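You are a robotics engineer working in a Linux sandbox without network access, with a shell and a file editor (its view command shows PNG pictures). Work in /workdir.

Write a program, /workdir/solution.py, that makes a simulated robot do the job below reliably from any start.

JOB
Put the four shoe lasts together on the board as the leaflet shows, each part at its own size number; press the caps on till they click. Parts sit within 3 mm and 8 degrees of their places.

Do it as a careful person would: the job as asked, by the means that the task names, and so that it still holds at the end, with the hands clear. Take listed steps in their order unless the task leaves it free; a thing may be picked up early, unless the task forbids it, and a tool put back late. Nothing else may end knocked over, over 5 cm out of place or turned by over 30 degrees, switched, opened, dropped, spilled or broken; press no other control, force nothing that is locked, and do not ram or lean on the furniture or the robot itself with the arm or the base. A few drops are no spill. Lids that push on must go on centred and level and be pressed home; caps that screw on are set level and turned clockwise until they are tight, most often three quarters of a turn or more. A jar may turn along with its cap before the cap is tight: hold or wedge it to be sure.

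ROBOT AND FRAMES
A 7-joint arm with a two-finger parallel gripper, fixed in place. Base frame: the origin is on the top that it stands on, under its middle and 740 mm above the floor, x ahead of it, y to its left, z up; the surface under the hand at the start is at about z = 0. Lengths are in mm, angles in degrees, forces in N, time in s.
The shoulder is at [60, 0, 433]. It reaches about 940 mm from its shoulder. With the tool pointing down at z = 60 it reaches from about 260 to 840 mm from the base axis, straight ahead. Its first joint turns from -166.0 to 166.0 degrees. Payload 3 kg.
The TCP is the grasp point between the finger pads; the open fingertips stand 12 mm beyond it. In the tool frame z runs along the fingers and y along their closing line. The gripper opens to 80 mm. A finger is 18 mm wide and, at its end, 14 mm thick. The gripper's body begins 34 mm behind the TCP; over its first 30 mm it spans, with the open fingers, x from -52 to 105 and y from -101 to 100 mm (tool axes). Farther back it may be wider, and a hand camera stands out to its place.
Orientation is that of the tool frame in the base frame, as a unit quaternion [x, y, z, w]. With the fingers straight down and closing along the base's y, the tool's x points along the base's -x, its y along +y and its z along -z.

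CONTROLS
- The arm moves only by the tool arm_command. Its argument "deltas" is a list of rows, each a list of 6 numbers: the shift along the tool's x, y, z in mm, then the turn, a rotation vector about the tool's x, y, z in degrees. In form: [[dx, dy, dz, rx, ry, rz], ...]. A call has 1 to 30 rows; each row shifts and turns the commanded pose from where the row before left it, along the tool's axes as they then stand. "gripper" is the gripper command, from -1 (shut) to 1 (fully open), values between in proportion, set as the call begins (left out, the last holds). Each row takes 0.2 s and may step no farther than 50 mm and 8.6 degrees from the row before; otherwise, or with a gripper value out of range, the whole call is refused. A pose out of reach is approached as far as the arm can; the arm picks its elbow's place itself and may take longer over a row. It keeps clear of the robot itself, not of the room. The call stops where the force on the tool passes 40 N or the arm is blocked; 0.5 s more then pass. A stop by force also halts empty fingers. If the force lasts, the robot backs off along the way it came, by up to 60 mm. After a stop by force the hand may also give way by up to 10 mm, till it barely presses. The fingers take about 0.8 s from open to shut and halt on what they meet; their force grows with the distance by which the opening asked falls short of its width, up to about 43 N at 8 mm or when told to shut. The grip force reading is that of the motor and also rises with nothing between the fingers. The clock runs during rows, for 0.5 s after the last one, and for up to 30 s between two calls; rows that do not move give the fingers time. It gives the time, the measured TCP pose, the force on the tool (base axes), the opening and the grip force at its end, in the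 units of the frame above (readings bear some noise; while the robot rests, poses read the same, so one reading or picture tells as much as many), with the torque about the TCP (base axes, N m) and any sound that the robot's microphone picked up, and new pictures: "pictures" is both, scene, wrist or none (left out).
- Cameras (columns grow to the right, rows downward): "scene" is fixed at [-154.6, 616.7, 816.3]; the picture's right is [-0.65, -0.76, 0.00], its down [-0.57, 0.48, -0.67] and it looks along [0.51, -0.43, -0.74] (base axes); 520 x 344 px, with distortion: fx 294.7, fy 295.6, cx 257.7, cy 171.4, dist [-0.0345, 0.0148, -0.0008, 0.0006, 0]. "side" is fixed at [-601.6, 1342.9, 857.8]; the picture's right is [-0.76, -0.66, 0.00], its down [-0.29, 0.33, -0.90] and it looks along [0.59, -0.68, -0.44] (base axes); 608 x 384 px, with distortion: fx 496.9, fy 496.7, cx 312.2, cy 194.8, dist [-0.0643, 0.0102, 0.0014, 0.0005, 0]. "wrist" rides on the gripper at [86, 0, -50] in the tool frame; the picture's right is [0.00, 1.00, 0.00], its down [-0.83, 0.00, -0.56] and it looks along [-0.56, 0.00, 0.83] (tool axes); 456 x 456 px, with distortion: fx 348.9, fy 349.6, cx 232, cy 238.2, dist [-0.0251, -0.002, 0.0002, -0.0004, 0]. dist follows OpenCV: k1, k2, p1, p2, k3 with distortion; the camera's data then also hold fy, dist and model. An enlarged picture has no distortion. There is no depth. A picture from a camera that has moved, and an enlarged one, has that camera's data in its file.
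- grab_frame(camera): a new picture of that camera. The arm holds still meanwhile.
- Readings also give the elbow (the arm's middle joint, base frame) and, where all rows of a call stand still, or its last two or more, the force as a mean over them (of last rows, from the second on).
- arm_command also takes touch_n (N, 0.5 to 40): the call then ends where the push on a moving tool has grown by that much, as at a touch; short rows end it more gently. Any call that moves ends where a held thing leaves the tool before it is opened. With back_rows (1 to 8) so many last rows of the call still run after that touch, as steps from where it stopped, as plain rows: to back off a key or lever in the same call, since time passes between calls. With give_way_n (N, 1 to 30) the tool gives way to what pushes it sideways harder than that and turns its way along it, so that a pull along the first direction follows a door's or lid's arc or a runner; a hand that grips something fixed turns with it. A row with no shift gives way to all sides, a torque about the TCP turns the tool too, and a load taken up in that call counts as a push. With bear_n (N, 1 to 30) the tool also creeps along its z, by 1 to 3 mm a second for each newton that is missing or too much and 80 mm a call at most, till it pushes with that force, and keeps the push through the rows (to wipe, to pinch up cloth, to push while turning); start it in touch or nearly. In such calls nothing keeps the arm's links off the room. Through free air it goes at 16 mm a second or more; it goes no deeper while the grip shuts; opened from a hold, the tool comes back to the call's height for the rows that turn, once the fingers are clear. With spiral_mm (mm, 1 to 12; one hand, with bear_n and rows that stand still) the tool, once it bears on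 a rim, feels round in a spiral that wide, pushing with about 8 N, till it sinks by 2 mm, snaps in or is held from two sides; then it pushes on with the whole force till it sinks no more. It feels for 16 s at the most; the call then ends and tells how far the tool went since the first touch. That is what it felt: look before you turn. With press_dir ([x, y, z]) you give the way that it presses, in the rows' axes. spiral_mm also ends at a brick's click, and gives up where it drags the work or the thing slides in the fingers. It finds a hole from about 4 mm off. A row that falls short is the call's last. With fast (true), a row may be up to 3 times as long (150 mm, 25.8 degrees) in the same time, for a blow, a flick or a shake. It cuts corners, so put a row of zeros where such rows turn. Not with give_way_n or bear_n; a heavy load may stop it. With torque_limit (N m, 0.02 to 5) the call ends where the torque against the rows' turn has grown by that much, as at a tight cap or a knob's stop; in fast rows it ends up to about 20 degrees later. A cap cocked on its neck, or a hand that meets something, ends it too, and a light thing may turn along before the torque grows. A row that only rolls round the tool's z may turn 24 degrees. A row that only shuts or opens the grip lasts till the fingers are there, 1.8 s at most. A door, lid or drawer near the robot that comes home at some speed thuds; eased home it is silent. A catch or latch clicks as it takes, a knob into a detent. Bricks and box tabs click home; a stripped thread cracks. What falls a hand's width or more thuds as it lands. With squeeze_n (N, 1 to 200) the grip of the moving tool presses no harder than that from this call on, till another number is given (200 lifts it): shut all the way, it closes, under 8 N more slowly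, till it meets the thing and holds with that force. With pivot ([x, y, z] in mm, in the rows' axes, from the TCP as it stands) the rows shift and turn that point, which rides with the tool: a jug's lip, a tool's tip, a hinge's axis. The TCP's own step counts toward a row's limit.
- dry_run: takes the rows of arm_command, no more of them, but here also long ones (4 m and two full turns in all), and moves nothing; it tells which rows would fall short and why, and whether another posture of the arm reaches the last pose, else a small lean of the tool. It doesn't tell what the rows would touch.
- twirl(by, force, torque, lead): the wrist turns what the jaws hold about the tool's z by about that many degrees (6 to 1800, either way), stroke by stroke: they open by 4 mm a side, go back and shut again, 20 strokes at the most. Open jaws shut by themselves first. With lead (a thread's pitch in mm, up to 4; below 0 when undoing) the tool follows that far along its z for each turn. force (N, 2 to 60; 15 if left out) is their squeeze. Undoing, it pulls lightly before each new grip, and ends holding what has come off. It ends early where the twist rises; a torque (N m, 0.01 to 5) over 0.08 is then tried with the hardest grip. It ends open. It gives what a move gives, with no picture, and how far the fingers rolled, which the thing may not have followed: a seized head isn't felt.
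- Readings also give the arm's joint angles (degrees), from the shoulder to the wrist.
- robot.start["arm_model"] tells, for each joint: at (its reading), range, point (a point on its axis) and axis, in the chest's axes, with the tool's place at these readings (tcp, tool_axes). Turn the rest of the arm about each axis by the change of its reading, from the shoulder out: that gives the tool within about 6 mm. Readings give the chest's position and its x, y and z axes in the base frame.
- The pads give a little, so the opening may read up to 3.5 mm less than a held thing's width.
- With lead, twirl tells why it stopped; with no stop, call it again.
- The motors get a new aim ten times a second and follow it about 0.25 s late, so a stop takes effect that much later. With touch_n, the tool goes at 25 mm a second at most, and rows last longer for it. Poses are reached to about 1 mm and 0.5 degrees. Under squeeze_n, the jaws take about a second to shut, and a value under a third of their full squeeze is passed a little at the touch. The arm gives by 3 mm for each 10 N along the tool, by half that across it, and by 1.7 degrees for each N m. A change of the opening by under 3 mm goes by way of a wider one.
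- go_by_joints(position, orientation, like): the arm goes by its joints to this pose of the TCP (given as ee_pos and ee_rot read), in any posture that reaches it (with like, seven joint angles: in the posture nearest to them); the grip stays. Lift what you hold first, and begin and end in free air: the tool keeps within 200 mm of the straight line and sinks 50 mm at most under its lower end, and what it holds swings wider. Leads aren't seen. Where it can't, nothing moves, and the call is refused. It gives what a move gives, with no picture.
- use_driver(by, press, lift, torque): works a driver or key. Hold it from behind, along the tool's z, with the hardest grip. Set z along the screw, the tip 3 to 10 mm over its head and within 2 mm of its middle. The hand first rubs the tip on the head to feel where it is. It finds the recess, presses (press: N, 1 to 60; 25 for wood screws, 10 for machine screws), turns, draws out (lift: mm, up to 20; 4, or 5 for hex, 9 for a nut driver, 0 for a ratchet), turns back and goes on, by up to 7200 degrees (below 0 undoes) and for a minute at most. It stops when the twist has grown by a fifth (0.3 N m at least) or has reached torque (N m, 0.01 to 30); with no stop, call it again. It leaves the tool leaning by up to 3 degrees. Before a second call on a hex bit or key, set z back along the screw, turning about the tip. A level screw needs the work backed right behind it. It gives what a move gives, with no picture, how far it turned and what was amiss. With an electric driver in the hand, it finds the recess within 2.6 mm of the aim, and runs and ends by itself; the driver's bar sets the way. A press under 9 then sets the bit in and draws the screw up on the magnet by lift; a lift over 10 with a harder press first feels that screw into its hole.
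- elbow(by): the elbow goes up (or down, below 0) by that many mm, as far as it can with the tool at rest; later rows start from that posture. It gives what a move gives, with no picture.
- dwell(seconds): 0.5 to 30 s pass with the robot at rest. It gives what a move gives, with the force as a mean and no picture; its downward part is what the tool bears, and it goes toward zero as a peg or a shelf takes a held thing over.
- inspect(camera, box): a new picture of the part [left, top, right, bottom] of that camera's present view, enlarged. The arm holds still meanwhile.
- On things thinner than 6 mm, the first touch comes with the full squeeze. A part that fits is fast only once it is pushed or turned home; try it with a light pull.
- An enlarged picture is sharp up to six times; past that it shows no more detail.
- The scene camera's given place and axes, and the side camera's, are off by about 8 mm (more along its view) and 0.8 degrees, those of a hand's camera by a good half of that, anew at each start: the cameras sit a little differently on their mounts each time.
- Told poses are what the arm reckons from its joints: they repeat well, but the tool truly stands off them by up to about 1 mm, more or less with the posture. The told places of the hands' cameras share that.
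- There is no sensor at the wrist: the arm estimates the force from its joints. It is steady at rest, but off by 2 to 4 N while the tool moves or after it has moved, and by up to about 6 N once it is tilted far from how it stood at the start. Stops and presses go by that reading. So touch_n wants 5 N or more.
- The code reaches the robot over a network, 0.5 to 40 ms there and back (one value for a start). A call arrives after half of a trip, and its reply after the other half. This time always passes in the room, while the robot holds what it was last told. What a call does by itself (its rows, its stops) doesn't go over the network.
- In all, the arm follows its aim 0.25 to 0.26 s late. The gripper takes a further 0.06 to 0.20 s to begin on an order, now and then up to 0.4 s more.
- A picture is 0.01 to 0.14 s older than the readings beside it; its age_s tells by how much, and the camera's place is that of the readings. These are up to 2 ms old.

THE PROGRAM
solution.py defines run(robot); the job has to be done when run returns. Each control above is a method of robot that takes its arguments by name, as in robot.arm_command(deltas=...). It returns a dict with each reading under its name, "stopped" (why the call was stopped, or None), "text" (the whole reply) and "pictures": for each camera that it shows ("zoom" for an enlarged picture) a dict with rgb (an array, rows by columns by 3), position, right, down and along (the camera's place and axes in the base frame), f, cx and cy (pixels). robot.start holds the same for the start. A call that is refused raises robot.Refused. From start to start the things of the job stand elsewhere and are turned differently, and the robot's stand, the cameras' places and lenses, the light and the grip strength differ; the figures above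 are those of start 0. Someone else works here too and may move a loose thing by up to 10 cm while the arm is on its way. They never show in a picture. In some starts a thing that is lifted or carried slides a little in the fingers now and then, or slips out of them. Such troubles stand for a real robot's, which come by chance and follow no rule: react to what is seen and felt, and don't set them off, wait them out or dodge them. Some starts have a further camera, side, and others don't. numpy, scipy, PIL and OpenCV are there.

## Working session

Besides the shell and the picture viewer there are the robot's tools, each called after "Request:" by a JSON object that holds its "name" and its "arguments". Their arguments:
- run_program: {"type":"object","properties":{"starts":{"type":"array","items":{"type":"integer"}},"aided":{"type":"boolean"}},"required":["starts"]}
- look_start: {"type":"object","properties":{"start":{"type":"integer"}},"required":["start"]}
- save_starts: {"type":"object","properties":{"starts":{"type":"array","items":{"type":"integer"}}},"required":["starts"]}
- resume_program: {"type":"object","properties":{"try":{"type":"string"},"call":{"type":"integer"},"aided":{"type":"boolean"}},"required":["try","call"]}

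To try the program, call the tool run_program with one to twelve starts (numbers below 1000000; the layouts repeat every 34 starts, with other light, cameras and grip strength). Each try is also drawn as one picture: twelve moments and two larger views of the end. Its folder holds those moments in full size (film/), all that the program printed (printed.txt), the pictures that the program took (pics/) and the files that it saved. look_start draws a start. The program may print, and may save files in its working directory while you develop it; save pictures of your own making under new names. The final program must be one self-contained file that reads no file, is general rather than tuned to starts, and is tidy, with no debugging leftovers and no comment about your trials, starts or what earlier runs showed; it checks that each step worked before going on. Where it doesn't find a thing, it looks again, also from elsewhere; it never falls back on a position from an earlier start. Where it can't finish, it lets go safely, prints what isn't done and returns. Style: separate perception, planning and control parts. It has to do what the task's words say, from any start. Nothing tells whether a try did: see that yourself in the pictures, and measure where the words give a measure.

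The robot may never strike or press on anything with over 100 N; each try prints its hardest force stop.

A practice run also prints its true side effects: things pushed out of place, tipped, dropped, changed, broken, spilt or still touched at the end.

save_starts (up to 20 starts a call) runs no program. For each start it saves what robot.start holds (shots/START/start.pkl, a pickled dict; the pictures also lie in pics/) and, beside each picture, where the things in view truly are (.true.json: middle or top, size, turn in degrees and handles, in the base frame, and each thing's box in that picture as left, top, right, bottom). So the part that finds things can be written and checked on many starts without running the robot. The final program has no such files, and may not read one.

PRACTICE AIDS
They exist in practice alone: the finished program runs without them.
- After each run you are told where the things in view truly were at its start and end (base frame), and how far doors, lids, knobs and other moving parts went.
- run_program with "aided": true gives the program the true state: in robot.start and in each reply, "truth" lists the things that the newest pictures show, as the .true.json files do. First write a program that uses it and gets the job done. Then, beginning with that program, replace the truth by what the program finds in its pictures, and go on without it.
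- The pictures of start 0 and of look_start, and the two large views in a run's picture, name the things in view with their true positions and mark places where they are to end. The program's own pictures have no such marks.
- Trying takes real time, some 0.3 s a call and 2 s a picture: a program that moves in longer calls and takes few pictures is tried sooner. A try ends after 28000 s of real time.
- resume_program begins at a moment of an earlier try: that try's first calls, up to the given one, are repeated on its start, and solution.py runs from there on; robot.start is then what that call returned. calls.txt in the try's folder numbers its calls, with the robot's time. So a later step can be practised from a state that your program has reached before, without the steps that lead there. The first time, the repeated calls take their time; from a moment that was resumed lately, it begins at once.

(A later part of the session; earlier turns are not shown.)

```bash
cd /workdir; ls runs | tail -20; for s in 3430 3412 3413; do echo == $s; grep -n "STOP\|SWING\|CARRY\|set down\|TROUBLE" runs/044_start$s/log.txt | head -60; done
```

```text
042_start3426
042_start3427
042_start3428
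042_start3429
042_start3430
042_start3431
042_start3432
042_start3433
042_start3434
043_start3409
043_start3413
043_start3418
043_start3428
043_start3430
044_start3407
044_start3410
044_start3412
044_start3413
044_start3422
044_start3430
== 3430
26: SWING [ 18.7  24.8 -35.3 144.9   9.4  26.3 -50. ] [ -2.38  18.29 -17.89 148.89   4.89  20.82 -50.  ] [ -3.1  18.2 -17.3 148.9   4.3  21.  -49.6] the held thing left the tool; the commanded pose is now the measured one 0.00
28:TROUBLE heel 21: the arm stopped: the held thing left the tool; the commanded pose is now the measured one
42: CARRY follow heel 25 2.2s z 137 mean 134 off 1 from [ 314. -159.  137.] to [356. 121. 132.] [ -5.  17. -55.] [ -3.   9. -29.]
61: CARRY follow heel 27 5.3s z 138 mean 136 off 3 from [133. 551. 138.] to [423.  58. 133.] [ 17. -19. -79.] [ -9.  14. -45.]
83: CARRY take_posture heel 21 2.8s z 162 mean 139 off -14 from [ 440. -164.  131.] to [ 441. -162.  163.] [-35.   0. -61.] [  1.  -1. -69.]
84: CARRY follow heel 21 3.6s z 163 mean 146 off -15 from [ 441. -163.  163.] to [223. 248. 129.] [  1.  -1. -69.] [22. -6. 14.]
105: CARRY follow heel 23 5.7s z 130 mean 118 off 10 from [-30. 343. 106.] to [ 44. 470. 130.] [40. 17. 35.] [ 30. -74. -20.]
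106: set down heel 23 [ 44.42 442.27   0.13] -88.00 tilt 0.30 lean 45.00
107: STOP [ 78.  53.  24. 118. -82.  65. -13.] [44.2, 475.3, 20.2] [-0.1, -0.3, 0.4] 60.80 stopped in row 2: the force on the tool changed by as much as was aske
125: CARRY follow heel 23 3.0s z 134 mean 132 off -2 from [ 42. 469. 135.] to [290. 185. 130.] [-6.  6. -4.] [ -2.  31. -28.]
147: CARRY take_posture forepart 21 3.5s z 152 mean 117 off -131 from [122. 354. 123.] to [118. 354. 153.] [-51.  42.  77.] [ 0. -1. 96.]
149: CARRY follow forepart 21 8.6s z 152 mean 136 off -100 from [119. 354. 153.] to [202. 188. 121.] [ 0. -1. 96.] [  53.  -35. -151.]
176: CARRY follow forepart 23 5.2s z 127 mean 124 off 21 from [ 691. -140.  127.] to [229. 126. 122.] [  -8.    9. -185.] [  27. -100. -113.]
188: STOP [ -15.   40.   27.  154. -124.   20.  -94.] [258.6, 151.1, 43.7] [1.0, 0.7, -0.1] 46.80 stopped in row 2: the force on the tool changed by as much as was aske
204: CARRY follow forepart 25 8.7s z 128 mean 125 off -10 from [200. 469. 128.] to [291.  59. 123.] [-29.  38.  34.] [ -29.  -47. -175.]
213: STOP [  42.   28.  -35.  168.  -51.  -24. -165.] [323.7, 90.3, 103.3] [0.6, -1.0, -0.9] 45.20 stopped in row 2: the force on the tool changed by as much as was aske
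217: STOP [  43.   29.  -36.  168.  -51.  -26. -165.] [322.7, 89.2, 102.3] [0.8, -0.4, 0.2] 45.00 stopped in row 1: the force on the tool changed by as much as was aske
221: STOP [  10.   29.   -2.  174.  -16.  -33. -202.] [319.8, 82.2, 96.8] [-0.3, -1.9, -0.8] 45.00 ); short by 19.0 mm and 1.0 degrees)
226: STOP [  10.   29.   -1.  174.  -15.  -32. -203.] [319.8, 82.3, 96.9] [0.2, -2.3, 1.1] 45.00 shoulder); short by 5.0 mm and 5.0 degrees)
231: STOP [   8.   29.    0.  174.  -14.  -33. -204.] [320.7, 82.2, 97.1] [-0.2, -0.9, 1.2] 45.00 shoulder); short by 4.0 mm and 3.0 degrees)
233:TROUBLE forepart 25: the arm stopped: out of reach
234: STOP [  36.   25.  -32.  174.  -42.  -32. -178.] [321.2, 83.0, 122.7] [-0.6, 1.6, -1.2] 45.00 bot's body; short by 16.0 mm and 0.0 degrees)
239: CARRY follow forepart 25 5.5s z 154 mean 148 off -38 from [313.  77. 108.] to [107. 443. 123.] [ -32.  -42. -178.] [ 28. -61. -38.]
240: set down forepart 25 [144.07 437.4    0.  ] 174.00 tilt 0.00 lean 14.26
241: STOP [ 59.  40.  19. 132. -78.  26. -24.] [117.0, 440.8, 50.3] [1.7, -1.1, 0.2] 26.00 stopped in row 1: the force on the tool passed its limit at 40 N (the 
258: CARRY follow forepart 27 4.6s z 127 mean 125 off -12 from [569. -16. 128.] to [353.  -8. 124.] [-17.  21. -96.] [   3.  -42. -194.]
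281: CARRY follow forepart 25 3.2s z 127 mean 125 off -69 from [117. 440. 128.] to [293.  60. 123.] [ 20. -28. -78.] [  -8.  -72. -155.]
310: SWING [159.8  -0.6 -58.6 163.2  -3.   17.3 104.2] [130.76  -0.46 -29.3  163.25  -1.5   17.16 102.1 ] [159.7  -0.6 -58.4 163.2  -2.9  17.3 103.1] None 18.80
312: SWING [159.7  -0.6 -58.4 163.2  -2.9  17.3 103.1] [101.72  -0.33   0.   163.3    0.    17.02 100.  ] [159.7  -0.7 -58.4 163.4  -2.1  16.7 101.8] None 18.80
314: CARRY follow cap 21 2.4s z 190 mean 155 off -27 from [-14. 353. 190.] to [230. 255. 120.] [-58.  -2. 102.] [-13.  62. -34.]
332: CARRY follow cap 23 4.8s z 122 mean 119 off 0 from [ 392. -309.  116.] to [297. 191. 123.] [-30.  48.  32.] [  2.   8. -13.]
336: STOP [ 36.  26.   4. 167.   7. -14. -12.] [296.1, 191.6, 85.8] [0.0, -1.4, 0.6] 18.80 stopped in row 2: the force on the tool changed by as much as was aske
353: CARRY follow cap 25 4.1s z 125 mean 121 off -56 from [ 552. -118.  116.] to [364. 128. 126.] [  13.  -20. -169.] [ -3.  18. -36.]
368: CARRY follow cap 27 10.2s z 128 mean 122 off 0 from [-69. 420. 115.] to [431.  66. 129.] [ 11. -21. -57.] [-30.  46.  21.]
== 3412
30: CARRY take_posture heel 21 2.7s z 162 mean 138 off 1 from [ 239. -462.  133.] to [ 239. -463.  163.] [-35.  44. -91.] [  0.   0. -60.]
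31: CARRY follow heel 21 5.2s z 162 mean 145 off 89 from [ 239. -463.  163.] to [335. 219. 129.] [  0.   0. -60.] [  4. -12.  48.]
37: STOP [ 42.  35.  -6. 155. -13. -12.  50.] [338.9, 219.1, 46.6] [0.1, 0.0, -1.4] 36.50 stopped in row 2: the force on the tool changed by as much as was aske
51: CARRY follow heel 23 2.2s z 135 mean 132 off -111 from [194. 337. 135.] to [337. 127. 130.] [ 0. -4. 84.] [ -2. -13.  34.]
60: STOP [ 27.  35.  -5. 161. -12. -16.  33.] [340.4, 125.7, 48.0] [1.5, -1.1, -1.2] 38.30 stopped in row 2: the force on the tool passed its limit at 40 N (the 
70:TROUBLE heel 25: it is not between the fingers
84: CARRY take_posture heel 27 3.9s z 158 mean 106 off 31 from [ 69. 426. 139.] to [ 69. 426. 159.] [ 67. -77. -97.] [  -1.    0. -149.]
85: STOP [ 49.  14. -41. 166.  72.  10. -64.] [343.2, -56.9, 143.5] [1.5, 0.6, 0.2] 0.00 stopped in row 30: the held thing left the tool; the commanded pose is
86: CARRY follow heel 27 7.3s z 158 mean 145 off 2 from [ 69. 427. 159.] to [342. -57. 133.] [  -1.    0. -149.] [-41.  72. -64.]
87:TROUBLE heel 27: the arm stopped: stopped in row 30: the held thing left the tool; the commanded pose is now the measured one
106: CARRY follow heel 27 6.1s z 144 mean 140 off 67 from [423.  -5. 137.] to [ 245. -459.  144.] [  5. -17.  -7.] [  64.  -26. -147.]
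107: set down heel 27 [ 232.48 -470.05   18.8 ] -80.12 tilt 50.06 lean 60.50
125: CARRY follow heel 27 4.3s z 135 mean 122 off 40 from [ 286. -575.  114.] to [ 255. -482.  135.] [-7.  7. -1.] [-56.  14. 101.]
126: set down heel 27 [ 227.11 -493.43    0.06] -157.99 tilt 4.54 lean 40.00
145: CARRY take_posture heel 25 3.0s z 158 mean 145 off 6 from [ 130. -300.  133.] to [ 138. -352.  159.] [14. 69. 32.] [-6.  4. 93.]
146: CARRY follow heel 25 5.3s z 159 mean 145 off 6 from [ 139. -352.  159.] to [339.  35. 132.] [-6.  4. 93.] [ 44. -21.  20.]
168: CARRY follow heel 27 3.4s z 138 mean 135 off 25 from [ 255. -481.  139.] to [342. -57. 133.] [ -3.   4. -92.] [  0.  10. -18.]
174: STOP [-14.  34.   4. 164.   8. -18. -19.] [345.7, -58.2, 53.4] [0.0, -0.5, -2.4] 41.40 stopped in row 2: the force on the tool passed its limit at 40 N (the 
188: CARRY follow forepart 21 2.4s z 122 mean 122 off 12 from [532. 426. 123.] to [257. 220. 121.] [  9. -30. -51.] [  -2. -116.  -26.]
215: CARRY follow forepart 23 4.0s z 127 mean 124 off 3 from [ 313. -320.  127.] to [254. 129. 122.] [  -1.    2. -187.] [ -38.  -63. -102.]
220: CARRY take_posture forepart 23 3.0s z 159 mean 136 off -120 from [253. 128. 123.] to [353. 188. 159.] [ -38.  -63. -102.] [   1.   -2. -147.]
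228: CARRY take_posture forepart 23 10.0s z 168 mean 162 off -49 from [353. 188. 160.] to [254. 129. 162.] [   1.   -2. -147.] [ 46. 144.  75.]
256: CARRY follow forepart 25 3.4s z 127 mean 125 off -12 from [260. 453. 127.] to [250.  36. 123.] [ 30. -38.  -2.] [   6. -114.  -80.]
285: CARRY follow forepart 27 4.6s z 125 mean 124 off 19 from [ 407. -138.  126.] to [ 344. -274.  124.] [-48.  32. -45.] [-57.  78.  25.]
286: set down forepart 27 [ 314.84 -302.99    0.  ] 46.00 tilt 0.00 lean 13.75
302: CARRY follow forepart 27 4.3s z 129 mean 126 off -5 from [ 345. -274.  130.] to [248. -56. 124.] [ 10. -18. -80.] [   2. -110. -108.]
329: CARRY follow cap 21 8.8s z 119 mean 117 off 0 from [-12. 461. 116.] to [344. 218. 120.] [  27.  -41. -161.] [-18.  45.   3.]
347: CARRY follow cap 23 3.3s z 122 mean 118 off 0 from [ 487. -225.  115.] to [347. 126. 123.] [  2.  -4. -66.] [ 2. 22.  7.]
364: CARRY follow cap 27 2.8s z 128 mean 120 off -70 from [435. 288. 113.] to [354. -58. 129.] [ 5.  7. 19.] [-14.   0.  -9.]
381: CARRY follow cap 25 3.3s z 110 mean 95 off -43 from [ 208. -201.   80.] to [ 334. -351.  110.] [-26.  18. -16.] [-36. -35. -36.]
382: set down cap 25 [ 334.41 -350.38    1.23] 83.13 tilt 5.52 lean 45.00
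383: STOP [ -7.  54. -30. 126. -32.  31. -32.] [334.7, -351.2, 17.4] [2.1, -0.9, 0.6] 19.10 stopped in row 2: the force on the tool changed by as much as was aske
398: CARRY follow cap 25 3.2s z 125 mean 119 off -18 from [ 351. -370.  113.] to [350.  34. 126.] [-0. -0. -1.] [23. -9. 12.]
== 3413
25: CARRY follow heel 21 3.7s z 133 mean 131 off -2 from [ 236. -343.  133.] to [386. 167. 129.] [ -34.   50. -168.] [-34.  54. -13.]
47: CARRY follow heel 23 4.4s z 135 mean 132 off -1 from [259. 500. 136.] to [388.  75. 130.] [ 27. -33. -50.] [ 0.  2. 11.]
66: CARRY follow heel 25 3.5s z 135 mean 133 off 4 from [ 249. -467.  135.] to [391. -17. 132.] [  2.  -1. -87.] [ 0.  2. -4.]
72: STOP [ -2.  34.   0. 158.   2. -12.  -4.] [392.7, -17.6, 50.6] [0.7, 0.6, -2.0] 40.00 stopped in row 2: the force on the tool changed by as much as was aske
88: set down heel 27 [310.39 369.28   0.  ] -30.00 tilt 0.00 lean 0.44
104: CARRY follow heel 27 4.6s z 136 mean 134 off -93 from [281. 385. 137.] to [ 393. -109.  133.] [ 12. -13. -80.] [-15.  30. -40.]
123: CARRY follow forepart 23 5.4s z 126 mean 124 off -5 from [ 452. -369.  127.] to [305.  77. 122.] [-24.  30. -68.] [ -18.  -36. -137.]
146: CARRY follow forepart 25 4.5s z 128 mean 126 off 10 from [ 83. 411. 129.] to [301. -15. 123.] [-14.  24.  32.] [ -25.  -48. -149.]
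195: CARRY follow forepart 21 2.4s z 121 mean 116 off -7 from [581. 330. 111.] to [309. 369. 121.] [ -4. 128. -97.] [-24. 132. -63.]
196: set down forepart 21 [340.2  374.5    1.07] -169.00 tilt 2.47 lean 30.95
225: STOP [  41.   39.  -20.  153.  -53.  -16. -103.] [340.9, 167.2, 39.5] [0.8, 0.0, -1.5] 45.40 stopped in row 2: the force on the tool changed by as much as was aske
237: CARRY follow cap 21 5.2s z 119 mean 117 off -36 from [509. 334. 115.] to [394. 166. 120.] [  21.  -28. -104.] [-5. 20. 12.]
252: CARRY follow cap 23 2.9s z 122 mean 119 off -94 from [ 325. -330.  117.] to [397.  74. 123.] [  -6.   16. -123.] [-11.  40. -16.]
270: CARRY follow cap 25 3.4s z 125 mean 121 off -73 from [ 372. -332.  116.] to [401. -18. 126.] [-17.  31.  30.] [ 0.  3. -5.]
285: CARRY follow cap 27 5.9s z 128 mean 120 off 0 from [454. 403. 115.] to [ 404. -110.  129.] [ 26. -35. -91.] [ -1.   4. -22.]
298:TROUBLE cap 27: it does not click
301: CARRY follow cap 27 5.0s z 110 mean 109 off -89 from [ 403. -109.  109.] to [ 380. -309.  110.] [  1.   4. -22.] [-45.  46.  84.]
302: set down cap 27 [ 380.35 -309.      1.68] 46.02 tilt 2.88 lean 9.99
```

```bash
cd /workdir; wc -l dev/m*.py; cat dev/m3_ctrl.py
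```

```text
   318 dev/m0_head.py
   683 dev/m1_perc.py
   623 dev/m2_plan.py
   620 dev/m3_ctrl.py
    50 dev/m4_dev.py
    13 dev/mk4.py
    12 dev/mont.py
  2319 total


# ======================================================================================================================
# Control
# ======================================================================================================================

IN_HAND = np.array([3.0, 0.5, 3.0, 0.7, 6.0, 0.7])
SURVEY_HEIGHT, CARRY_HEIGHT = 460.0, 105.0
EMPTY = 8.0
ROWS = 30
OUT_OF_REACH = "out of reach"


class Trouble(Exception):
    """A step did not work."""


def grip_command(opening):
    return 2 * min(opening, OPEN) / OPEN - 1


class Arm:
    """Moves, grips and looks. Keeps track of the commanded pose, since the robot takes steps relative to it."""

    def __init__(self, robot):
        self.robot = robot
        self.mount_error, self.gains = np.zeros(6), np.ones(3)
        self._read(robot.start)
        self.aim = self.pose

    def _read(self, reply):
        self.reply = reply
        self.pose = pose(reply["ee_pos"], Rotation.from_quat(reply["ee_rot"]).as_matrix())
        self.opening, self.joints = reply["width"], np.array(reply["joint angles"])
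        self.heard = " ".join(row for row in reply["text"].splitlines() if row.startswith("heard"))

    def _rows(self, way):
        return [difference(one, other).tolist() for one, other in itertools.pairwise([self.aim] + way)]

    def reaches(self, way):
        """Ask the robot, in as many rows as it takes at once, since long rows may jump to another posture."""
        count = max(1, ROWS // len(way))
        steps = [step for ends in itertools.pairwise([self.aim] + way) for step in line(*ends, count)]
        stride = int(np.ceil(len(steps) / ROWS))
        try:
            text = self.robot.dry_run(deltas=self._rows(steps[::-stride][::-1]))["text"]
        except self.robot.Refused:
            return False
        if "every row is in reach" not in text: log(" DRY", self.joints, len(way), way[-1][:3, 3], text[-230:])  #DEV
        return "every row is in reach" in text

    def take_posture(self, goal):
        """Go by the joints, in legs so short that the robot has no cause for a detour. Returns if it got there."""
        for joints in cut_up(self.joints, goal, 40):
            tool = tool_of(joints)
            q0, t0 = self.joints, self.reply["time"]  #DEV
            try:
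                self._read(self.robot.go_by_joints(position=tool[:3, 3].tolist(), like=joints.tolist(),
                                                   orientation=Rotation.from_matrix(tool[:3, :3]).as_quat().tolist()))
            except self.robot.Refused:
                log(" REFUSED", self.joints, joints, tool[:3, 3])  #DEV
                return False
            dev_swing(self, q0, t0, joints)  #DEV
            self.aim = self.pose if self.reply["stopped"] else tool
            if self.reply["stopped"]:
                raise Trouble(f"the arm stopped: {self.reply['stopped']}")
        return True

    def follow(self, way, **options):
        """Go through the poses and settle. Returns why the arm stopped on the way, or None."""
        steps = []
        for one, other in itertools.pairwise([self.aim] + way):
            step = difference(one, other)
            steps += line(one, other, int(max(np.linalg.norm(step[:3]) / 49, np.linalg.norm(step[3:]) / 8.5)) + 1)
        steps.append(steps[-1])
        for first in range(0, len(steps), ROWS):
            part = steps[first:first + ROWS]
            self._read(self.robot.arm_command(deltas=self._rows(part), **options))
            self.aim = part[-1]
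            if self.reply["stopped"] or OUT_OF_REACH in self.reply["text"]:
                self.aim = self.pose
                log(" STOP", self.joints.round(), self.reply["ee_pos"], self.reply["contact_force"], self.opening, (self.reply["stopped"] or self.reply["text"][-200:])[:70])  #DEV
                return self.reply["stopped"] or OUT_OF_REACH
        return None

    def move(self, way, **options):
        stop = self.follow(way, **options)
        if stop:
            raise Trouble(f"the arm stopped: {stop}")

    def withdraw(self, way):
        """Go as far along a way as the arm reaches."""
        stop = self.follow(way)
        if stop not in (None, OUT_OF_REACH):
            raise Trouble(f"the arm stopped: {stop}")

    def drag(self, slide):
        """Slide the fingertips along while they bear lightly on what they touch."""
        self.follow([shift(*slide) @ self.aim], touch_n=20, bear_n=7, press_dir=(-self.aim[2, :3]).tolist())
        self.aim = self.pose

    def grip(self, opening):
        self._read(self.robot.arm_command(deltas=[[0.0] * 6] * 2, gripper=grip_command(opening)))

    def look(self):
        view = View(self.robot.grab_frame(camera="wrist")["pictures"]["wrist"], self.opening)
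        view.calibrate(self.mount_error)
        view.balance(self.gains)
        self.aim = self.pose = view.tool
        keep(self, view)  #DEV
        return view


class Job:
    def __init__(self, robot):
        self.arm = Arm(robot)
        self.scene = None
        self.current, self.held, self.in_hand, self.way_back = None, None, None, []

    # ---- Getting about -----------------------------------------------------------------------------------------------

    def surroundings(self):
        """The obstacles, the opening and the load for a move through free air."""
        load = (self.in_hand, self.held.shape.box) if self.held else None
        return Obstacles(self.scene, without=[self.held], margin=10.0), self.arm.opening, load

    def relax(self):
        """Undo the swing of elbow and wrist that the arm gathers in long moves and in tight places."""
        arm = self.arm
        for _ in range(2):
            if abs(arm.joints[2]) < 35 and abs(arm.joints[4]) < 50:
                return
            log(" relax", arm.joints, arm.pose[:3, 3])  #DEV
            goal = next(relaxed_postures(arm.joints, *self.surroundings()), None)
            if goal is None or not arm.take_posture(goal):
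                roomy = around_shoulder(bearing_of(arm.pose), 360, max(arm.pose[2, 3], 200))
                way = next(free_swings(arm.joints, pose(roomy[:3, 3], arm.pose[:3, :3]), *self.surroundings()), None)
                log(" relax by way of", way and way[-1][:3, 3])  #DEV
                arm.withdraw(way or [arm.pose])

    def can_follow(self, way):
        obstacles = Obstacles(self.scene, without=[self.held], margin=0.0)
        if not wrist_clears(self.arm.joints, way, obstacles): log(" WRIST no", way[-1][:3, 3], np.array([obstacles.wrist_room(q) for q in postures_along(self.arm.joints, way)]).round().astype(int))  #DEV
        return wrist_clears(self.arm.joints, way, obstacles) and self.arm.reaches(way)

    def glide_to(self, way, ceiling=2 * CARRY_HEIGHT):
        """Go low to the first pose of a way if the arm can follow the rest from there. Returns whether it did."""
        for swing in free_swings(self.arm.joints, way[0], *self.surroundings()):
            if max(tool[2, 3] for tool in swing) < ceiling and self.can_follow(swing + way[1:]):
                self.arm.move(swing)
                return len(way) == 1 or self.can_follow(way[1:])
        return False

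    def swing_to(self, way):
        """The same from an easy posture, and as high as need be."""
        self.relax()
        return self.glide_to(way, np.inf)

    def fold_to(self, way):
        """The same by the joints, for a way that needs a posture into which the arm doesn't swing by itself."""
        self.relax()
        goal = next(entry_postures(self.arm.joints, way, *self.surroundings()), None)
        log(" fold", self.arm.joints, goal, way[-1][:3, 3])  #DEV
        if goal is None or not self.arm.take_posture(goal) or not self.can_follow(way):
            return False
        self.arm.move(way[:1])
        return self.can_follow(way[1:])

    def first_in_reach(self, options, way_of, by_glide=0, by_swing=8):
        """Go to the start of the way of the first option that the arm can follow. Returns that option, or None."""
        means = ((self.glide_to, by_glide), (self.swing_to, by_swing), (self.fold_to, 3))
        for (go_to, most), each in zip(means, itertools.tee(options, len(means))):
            for option in itertools.islice(each, most):
                if go_to(way_of(option)):
                    return option
        return None

    def looks_at(self, point, distance, sides, leeway=40):
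        """Pictures of a point from those of these sides that the camera can get to; side 0 is the robot's."""
        if self.arm.opening < OPEN - 5:
            self.arm.grip(OPEN)
        for side in sides:
            yaws = heading(point - SHOULDER) + side + np.array(sorted(range(-leeway, leeway + 1, 20), key=abs))
            tools = itertools.islice(viewpoints(point, distance, yaws, Obstacles(self.scene, margin=25.0)), 6)
            if any(self.swing_to([tool]) for tool in tools):
                yield self.arm.look()

    # ---- Finding things ----------------------------------------------------------------------------------------------

    def survey(self):
        """Sweep the table from high up, find the board and the leaflet, and calibrate the camera on the board."""
        arm = self.arm
        arm.withdraw([shift(z=SURVEY_HEIGHT - arm.pose[2, 3]) @ arm.pose])
        side = 1 if arm.joints[0] < 0 else -1
        views = []
        for pitch, bearings in ((-20, np.linspace(-102, 102, 7)), (-5, np.linspace(85, -85, 6))):
            for bearing in side * bearings:
                tool = around_shoulder(bearing, 385, SURVEY_HEIGHT) @ pointing_down(0, pitch)
                arm.withdraw(next(swings(arm.pose, tool, (twist_of(arm.pose, -arm.joints[6]), 0))))
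                views.append(arm.look())
            arm.gains = grey_gains(views)
            for view in views:
                view.balance(arm.gains)
            board = rough_board(views)
            if board is not None:
                break
        else:
            raise Trouble("the board was not found")
        board, arm.mount_error, _ = fit_board_and_mount(views, board, arm.mount_error)
        leaflet = find_leaflet(views, board)
        self.scene = Scene(board, leaflet, find_wall(views, leaflet))
        self.scene.find_parts(views, 0.55)
        middle = carry(board, [10.0, 0.0, 0.0])
        front = heading(-board[:3, 0]) - heading(middle - SHOULDER)
        views += self.looks_at(middle, 310, front + np.array([0, 90, 180]), leeway=20)
        board, arm.mount_error, agreeing = fit_board_and_mount(views, board, arm.mount_error)
        log("mount", arm.mount_error, agreeing, len(views), board[:2, 3], heading(board[:, 0]))  #DEV
        if agreeing < 600:
            raise Trouble("the outlines on the board were not recognised")
        leaflet = find_leaflet(views, board)
        self.scene = Scene(board, leaflet, find_wall(views, leaflet))
        self.scene.find_parts(views, 0.55)
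        self.scene.note_table(self.scene.known())
        self.scene.find_caps(views)
        log("missing", [str(t) for t in self.scene.missing()])  #DEV

    def search(self, thing):
        """Look for a missing thing, and examine from three sides whatever might be it."""
        places, thing.last_seen, examined = search_places(thing.last_seen), None, []
        thing.failures += 0.25
        for point, side in places:
            for view in self.looks_at(point, 380, [side], leeway=160):
                self.scene.update(view)
                leads = sorted(self.scene.leads(view, thing), key=lambda lead: np.linalg.norm(lead - point))
                log("search", thing, point, thing.pose is not None, np.array(leads).ravel())  #DEV
                for lead in leads:
                    if thing.pose is None and sum(np.linalg.norm(lead - other) < 40 for other in examined) < 2:
                        sides = 30 * len(examined) + np.array([0, 110, -100, 180, 55, -50])
                        self.scene.identify([view, *itertools.islice(self.looks_at(lead, 290, sides), 3)], lead)
                        examined.append(lead)
            if thing.pose is not None:
                thing.placed = is_at_place(self.scene, thing)
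                return
        thing.failures += ATTEMPTS / 2
        raise Trouble("it was not found")

    def confirm(self, thing, views=()):
        """Check that the thing is at its place, from further sides if these pictures leave a doubt."""
        scene, heel, seen = self.scene, self.scene.thing(HEEL, thing.size), False
        for view in itertools.chain(views, self.looks_at(thing.centre, 240, (0, 90, -90))):
            if thing is not heel:
                scene.follow(view, heel)
            seen = scene.follow(view, thing)
            thing.placed = seen and is_at_place(scene, thing)
            log(" confirm", thing, thing.placed, difference(goal_of(scene, thing), thing.pose), np.linalg.norm(thing.centre - carry(goal_of(scene, thing), thing.shape.centre)))  #DEV
            if thing.placed:
                return
        if not (seen and is_in_dovetail(scene, thing)):
            thing.lose(upset=True)
        raise Trouble("it does not sit at its place")

    # ---- Taking and letting go ---------------------------------------------------------------------------------------

    def reach_for(self, thing, fitting):
        """Go to the stand-off of the best grasp that the arm reaches. Returns that grasp, or None."""
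        grasps = pick_plans(self.scene, thing, fitting)
        return self.first_in_reach(grasps, lambda grasp: approach(grasp.at(thing.pose))[::2])

    def check_before_taking(self, thing, grasp):
        """See from the stand-off that the thing still lies as it did, and that the way to it is free."""
        scene, planned, view = self.scene, thing.pose, self.arm.look()
        scene.update(view)
        if thing.pose is not None and thing.kind == CAP and not thing.upright:
            thing.pose = scene.right_way_round([view], thing, thing.pose)
        if thing.pose is None or np.abs(difference(planned, thing.pose)).max() > 12:
            raise Trouble("it is no longer where it was")
        match = scene.match([view], thing, thing.pose)
        log(" hover", difference(planned, thing.pose), match.support, match.in_sight, self.arm.joints)  #DEV
        thing.tried.append(grasp.tool)
        if match.in_sight > 0.3 and match.support < (0.5 if thing.kind == CAP else 0.62):
            thing.lose(upset=True)
            raise Trouble("it does not lie as it seemed to")
        if approach_cost(grasp.at(thing.pose), grasp.opening, Obstacles(scene, without=[thing]), slack=4.5) == np.inf:
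            raise Trouble("something is in the way")

    def check_before_closing(self, thing):
        """See that the thing lies between the open fingers. The view of a cap is often too flat to tell."""
        match = self.scene.match([self.arm.look()], thing, thing.pose, reaches=(4, 2, 1.5))
< truncated lines 297-337 >
...0)])
            arm.move([shove.start], touch_n=12)
            if shove.dragging:
                arm.follow([shift(z=-2 * SHOVE_GAP) @ shove.start], touch_n=8)
                log(" bears", arm.pose[:3, 3], arm.reply["contact_force"])  #DEV
                arm.drag(shove.slide)
            else:
                arm.follow([shift(*shove.slide) @ shove.start], touch_n=20)
            log(" slid", arm.pose[:3, 3], arm.reply["contact_force"])  #DEV
            thing.lose(upset=True, near=thing.centre + (arm.pose - shove.start)[:3, 3] * [1, 1, 0])
            arm.withdraw([backed_off(arm.pose)])
        return bool(shove)

    def measure_load(self, view):
        """Measure how the held thing sits in the fingers. Returns whether it was recognised."""
        thing, tool = self.held, view.tool
        slack = IN_HAND * (0.5 if thing.kind == CAP else 1)
        slides = itertools.product((0, 6, -6), (0, 6, 12, -6), (0, 12, -12, 24, -24))
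        best = Match(tool @ self.in_hand)
        for x, z, pitch in sorted(slides, key=lambda slide: np.linalg.norm(np.multiply(slide, [1.2, 1, 0.5]))):
            start = tool @ shift(x, 0, z + FINGERTIP) @ turn(y=pitch) @ shift(z=-FINGERTIP) @ self.in_hand
            match = self.scene.match([view], thing, start, slack=slack, axes=tool[:3, :3], reaches=(5, 2.5, 1.5, 1.5))
            if match.support > best.support + 0.1 and match.in_sight > (0.25 if x or z or pitch else 0.12):
                best = match
            if best.support > (0.55 if thing.kind == CAP else 0.8):
                break
        log(" in hand", difference(tool @ self.in_hand, best.pose), best.support, best.in_sight, self.arm.opening)  #DEV
        if best.support > 0.45:
            thing.pose, self.in_hand = best.pose, inverse(tool) @ best.pose
        return best.support > 0.45

    def check_load(self, goal):
        """Take a picture, and see in it that the held thing can still be brought to its goal. Returns the picture."""
        view, obstacles = self.arm.look(), Obstacles(self.scene, without=[self.held], margin=0.0)
        if not self.measure_load(view) or approach_cost(self.holding(goal), view.opening + 10, obstacles) == np.inf:
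            raise Trouble("it has shifted in the fingers")
        return view

    def holding(self, frame):
        """The tool pose that brings the held thing to this pose."""
        return frame @ inverse(self.in_hand)

    def load_error(self, frame):
        return difference(frame, self.arm.pose @ self.in_hand)

    def bring_over(self, goals, opening, via=(), by_glide=0):
        """Carry the held thing to above the first of the goals that is in reach via these poses. Returns that goal."""
        obstacles = Obstacles(self.scene, without=[self.held], margin=0.0)

        def descent(goal):
            frames = [*via, goal]
            high = shift(z=max(goal[2, 3] + 45.0, CARRY_HEIGHT) - frames[0][2, 3]) @ frames[0]
            return [self.holding(frame) for frame in (high, *frames)]

        free = (goal for goal in goals if approach_cost(self.holding(goal), opening, obstacles, slack=1.0) < np.inf)
        reached = self.first_in_reach(free, descent, by_glide, by_swing=40)
        if reached is None:
            self.held.tried += 3 * self.held.tried[-1:]  # this speaks strongly against the grasp
            raise Trouble("no place for it is in reach")
        return reached

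    def release(self, frame, play=12.0):
        """Open, and back out from the thing that now has this pose."""
        self.held.pose, self.held = frame, None
        self.arm.grip(self.arm.opening + play)
        self.arm.withdraw([backed_off(self.arm.pose)])

    def set_down(self):
        """Put the held thing on a free spot of the table, as nearly upright as the hand allows."""
        arm, thing = self.arm, self.held
        self.measure_load(arm.look())
        spots, best = free_spots(self.scene, thing), landings(thing.shape, self.in_hand, arm.opening + 20)
        goals = (spot @ landing for _, landing in itertools.islice(best, 0, 60, 12) for spot in spots)
        goal = self.bring_over(goals, arm.opening + 20, by_glide=12)
        log(" set down", thing, goal[:3, 3], heading(goal[:, 0]), "tilt", tilt_of(goal), "lean", 180 - tilt_of(self.holding(goal)))  #DEV
        arm.move([self.holding(shift(z=22) @ goal)])
        arm.follow([self.holding(shift(z=-2) @ goal)], touch_n=10)
        thing.pose = goal
        self.let_go()

    def let_go(self):
        """Open wide and back out from a thing that may tip over."""
        thing, self.held = self.held, None
        thing.lose(upset=True)
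        self.arm.grip(self.arm.opening + 20)
        self.arm.follow([backed_off(self.arm.pose)])

    # ---- The three steps of the leaflet ------------------------------------------------------------------------------

    def fit_heel(self, heel):
        """Lower the heel over its peg."""
        arm, scene = self.arm, self.scene
        hover = shift(z=PEG_BOX[1, 2] + 8)
        goal = self.bring_over([goal_of(scene, heel)], arm.opening + 10)
        self.check_load(goal)
        for offset in ((0, 0), (0, 0), (1.2, 0), (-1.2, 0), (0, 1.2), (0, -1.2)):
            arm.move([self.holding(goal @ hover)])
            view = self.check_load(goal)
            board = board_in_view(view, scene.board, view.clutter(scene.known()))
            log(" board", difference(scene.board, board), arm.joints)  #DEV
            goal = board @ shift(y=LANE_Y[heel.size])
            arm.move([self.holding(goal @ shift(*offset, -4) @ hover)])
            arm.follow([self.holding(goal @ shift(*offset, -0.7))], touch_n=12)
            self.check_load(goal)
            log(" seated", self.load_error(goal), arm.reply["contact_force"])  #DEV
            if self.load_error(goal)[2] < 6:
                return self.seat(goal)
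            arm.move([shift(z=hover[2, 3] - self.load_error(goal)[2]) @ arm.pose])
        raise Trouble("it does not go on its peg")

    def fit_forepart(self, forepart):
        """Slide the forepart's tenon down the dovetail of its heel."""
        arm, scene = self.arm, self.scene
        heel, goal = scene.thing(HEEL, forepart.size), goal_of(scene, forepart) @ DOVETAIL_PLAY
        way = dovetail_way(forepart, goal)
        self.bring_over([goal], arm.opening + 10, via=way)
        self.check_load(goal)
        for offset in ((0.5, 0), (1.5, 0), (2.3, 0), (1.0, 0.9), (1.0, -0.9), (-0.5, 0), (3.1, 0)):
            arm.move([self.holding(way[0])])
            if not scene.follow(self.check_load(goal), heel):
                heel.lose(upset=True)
                raise Trouble("its heel is not seen on the peg")
            goal, joint = goal_of(scene, forepart) @ DOVETAIL_PLAY, heel.pose @ DOVETAIL_PLAY
            way = dovetail_way(forepart, joint @ shift(*offset))
            self.way_back = way[::-1]
            if self.enter(way, goal) and self.slide_down(joint @ shift(z=joint_height(forepart.size) - 25), goal):
                self.way_back = []
                return self.seat(goal)
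            self.back_out()
        raise Trouble("it does not go into the dovetail")

    def enter(self, way, goal):
        """Bring a forepart's tenon into the dovetail, in steps that let the arm settle. Returns whether it went in."""
        for frame in way[1:-1]:
            self.arm.move([self.holding(frame)])
            self.arm.look()
        self.arm.follow([self.holding(way[-1])], touch_n=10)
        self.check_load(goal)
        log(" entry", self.load_error(way[-1]), self.arm.reply["contact_force"], "askew", difference(goal, way[-1]))  #DEV
        return self.load_error(way[-1])[2] < 2

    def back_out(self):
        """Take the held thing back along the way by which it came, from the height that it has got to."""
        height, way, self.way_back = (self.arm.pose @ self.in_hand)[2, 3], self.way_back, []
        if way := [self.holding(frame) for frame in way if frame[2, 3] > height - 1]:
            self.arm.move(way)

    def slide_down(self, halfway, goal):
        """Lower a forepart in the dovetail, and rock it where it binds. Returns whether it got most of the way."""
        for rock in (-2.5, 2.5, 0.0):
            self.arm.follow([self.holding(halfway), self.holding(goal @ shift(z=5))], touch_n=15)
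            if self.load_error(goal)[2] < 15:
                return True
            self.check_load(goal)
            log(" binds", self.load_error(goal))  #DEV
            halfway = goal @ shift(z=self.load_error(goal)[2] + 3) @ turn(y=rock)
        return False

    def straighten(self, forepart, grasp):
        """From the stand-off, bring a forepart that sits askew in its dovetail to its place without drawing it out."""
        self.scene.follow(self.arm.look(), self.scene.thing(HEEL, forepart.size))
        log("straighten", forepart, difference(goal_of(self.scene, forepart), forepart.pose))  #DEV
        self.close_on(forepart, grasp)
        self.seat(goal_of(self.scene, forepart) @ DOVETAIL_PLAY)

    def seat(self, goal):
        """Lower the held part the rest of its way, let go, and check that it is at its place."""
        part = self.held
        for touch in (12, 20):
            self.arm.follow([self.holding(goal @ shift(z=-0.5))], touch_n=touch)
            log(" down", self.load_error(goal), self.arm.reply["contact_force"])  #DEV
            if self.load_error(goal)[2] < 2:
                break
        self.release(goal)
        self.confirm(part, [self.arm.look()])

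    def fit_cap(self, cap):
        """Press the cap on its pin till it clicks."""
        arm, scene = self.arm, self.scene
        hover = shift(z=PIN_HEIGHT + 22)
        goal = self.bring_over(goals_for(scene, cap, inverse(self.in_hand)), arm.opening + 10)
        for depth in (9, 12, 14):
            arm.move([self.holding(goal @ hover)])
            seat = scene.match([self.check_load(goal)], Thing(SEAT, cap.size), goal, reaches=(5, 3, 1.5, 1))
            log(" seat", difference(goal, seat.pose), seat.support, seat.in_sight)  #DEV
            goal = seat.pose if seat.support > 0.5 else goal
            arm.move([self.holding(goal @ shift(z=PIN_HEIGHT + 3))])
            arm.follow([self.holding(goal @ shift(z=-depth))], touch_n=32)
            log(" pressed", self.load_error(goal), arm.reply["contact_force"], arm.heard)  #DEV
            if "snap" in arm.heard or "click" in arm.heard:
                arm.follow([self.holding(goal)])
                self.release(goal)
                return self.confirm(cap, [arm.look()])
        raise Trouble("it does not click")

    # ---- The whole job -----------------------------------------------------------------------------------------------

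    def assemble(self, thing, grasp):
        """From the stand-off, bring a thing to its place."""
        if is_in_dovetail(self.scene, thing) and thing.failures < ATTEMPTS / 3:
            return self.straighten(thing, grasp)
        self.take(thing, grasp)
        return {HEEL: self.fit_heel, FOREPART: self.fit_forepart, CAP: self.fit_cap}[thing.kind](thing)

    def advance(self, due):
        """Assemble one of the things that are due or, if none is ready for that, make one ready."""
        scene = self.scene
        for self.current in scene.missing():
            if self.current.last_seen is not None:
                return self.search(self.current)
        wanted = [thing for thing in scene.strays() if thing.failures < ATTEMPTS / 2][:1] or due
        for self.current in wanted:
            grasp = self.current in due and self.current.pose is not None and self.reach_for(self.current, fitting=True)
            if grasp:
                return self.assemble(self.current, grasp)
        thing = self.current = wanted[0]
        thing.failures += 1
        if thing.pose is None:
            return self.search(thing)
        if thing.failures > ATTEMPTS / 3 and self.shove(thing):
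            return
        for loose in itertools.chain([thing], blockers(scene, thing)):
            grasp = self.reach_for(loose, fitting=False)
            if grasp:
                self.take(loose, grasp)
                return self.set_down()
        if not self.shove(thing):
            thing.failures += ATTEMPTS / 6
            thing.lose(upset=True)
            raise Trouble("the hand does not get at it")

    def recover(self):
        """Get to a state with empty fingers in free air, and see what lies below."""
        arm = self.arm
        for _ in range(3):
            with suppress(Trouble):
                if self.held and arm.opening > EMPTY:
                    self.back_out()
                    arm.withdraw([shift(z=max(0.0, CARRY_HEIGHT - (arm.pose @ self.in_hand)[2, 3])) @ arm.pose])
                    self.set_down()
        if self.held and arm.opening > EMPTY:
            arm.follow([shift(z=-arm.pose[2, 3]) @ arm.pose], touch_n=10)
            self.held.pose = arm.pose @ self.in_hand
            self.let_go()
        elif self.held:
            if self.held.failures < ATTEMPTS / 6:
                self.held.tried.pop()  # one slip does not yet speak against a grasp
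            self.held.lose(upset=True, near=arm.pose[:3, 3] * [1, 1, 0])
            self.held = None
        elif arm.reply["gripper_force"] > 5:
            arm.grip(max(arm.opening, 30) + 10)
        arm.follow([arm.pose @ shift(z=min(0.0, arm.pose[2, 3] - 135))])
        self.scene.update(arm.look())

    def attempt(self, action, *arguments):
        try:
            action(*arguments)
        except Trouble as trouble:
            print(f"{self.current}: {trouble}")
            log(f"TROUBLE {self.current}: {trouble}")  #DEV
            self.current.failures += 1
            self.recover()

    def inspect(self):
        """Look at each last once more. Returns whether all that was assembled is still at its place."""
        placed = [thing for thing in self.scene.things if thing.placed]
        for size in SIZES:
            views = list(self.looks_at(carry(self.scene.lane(size), [0.0, 0.0, 30.0]), 260, [0], leeway=160))
            for self.current in (thing for thing in placed if thing.size == size):
                if self.current.kind == HEEL or self.scene.thing(HEEL, size).placed:
                    self.attempt(self.confirm, self.current, views)
        return all(thing.placed for thing in placed)

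    def work(self):
        self.survey()
        for _ in range(3):
            while due := things_due(self.scene):
                self.attempt(self.advance, due)
            if self.inspect():
                break


def run(robot):
    job = Job(robot)
    try:
        job.work()
    except Trouble as trouble:
        print(trouble)
    finally:  #DEV
        dump(job)  #DEV
    left = [str(thing) for thing in job.scene.things if not thing.placed] if job.scene else ["everything"]
    print("Not done: " + ", ".join(left) if left else "All four lasts are together.")
```

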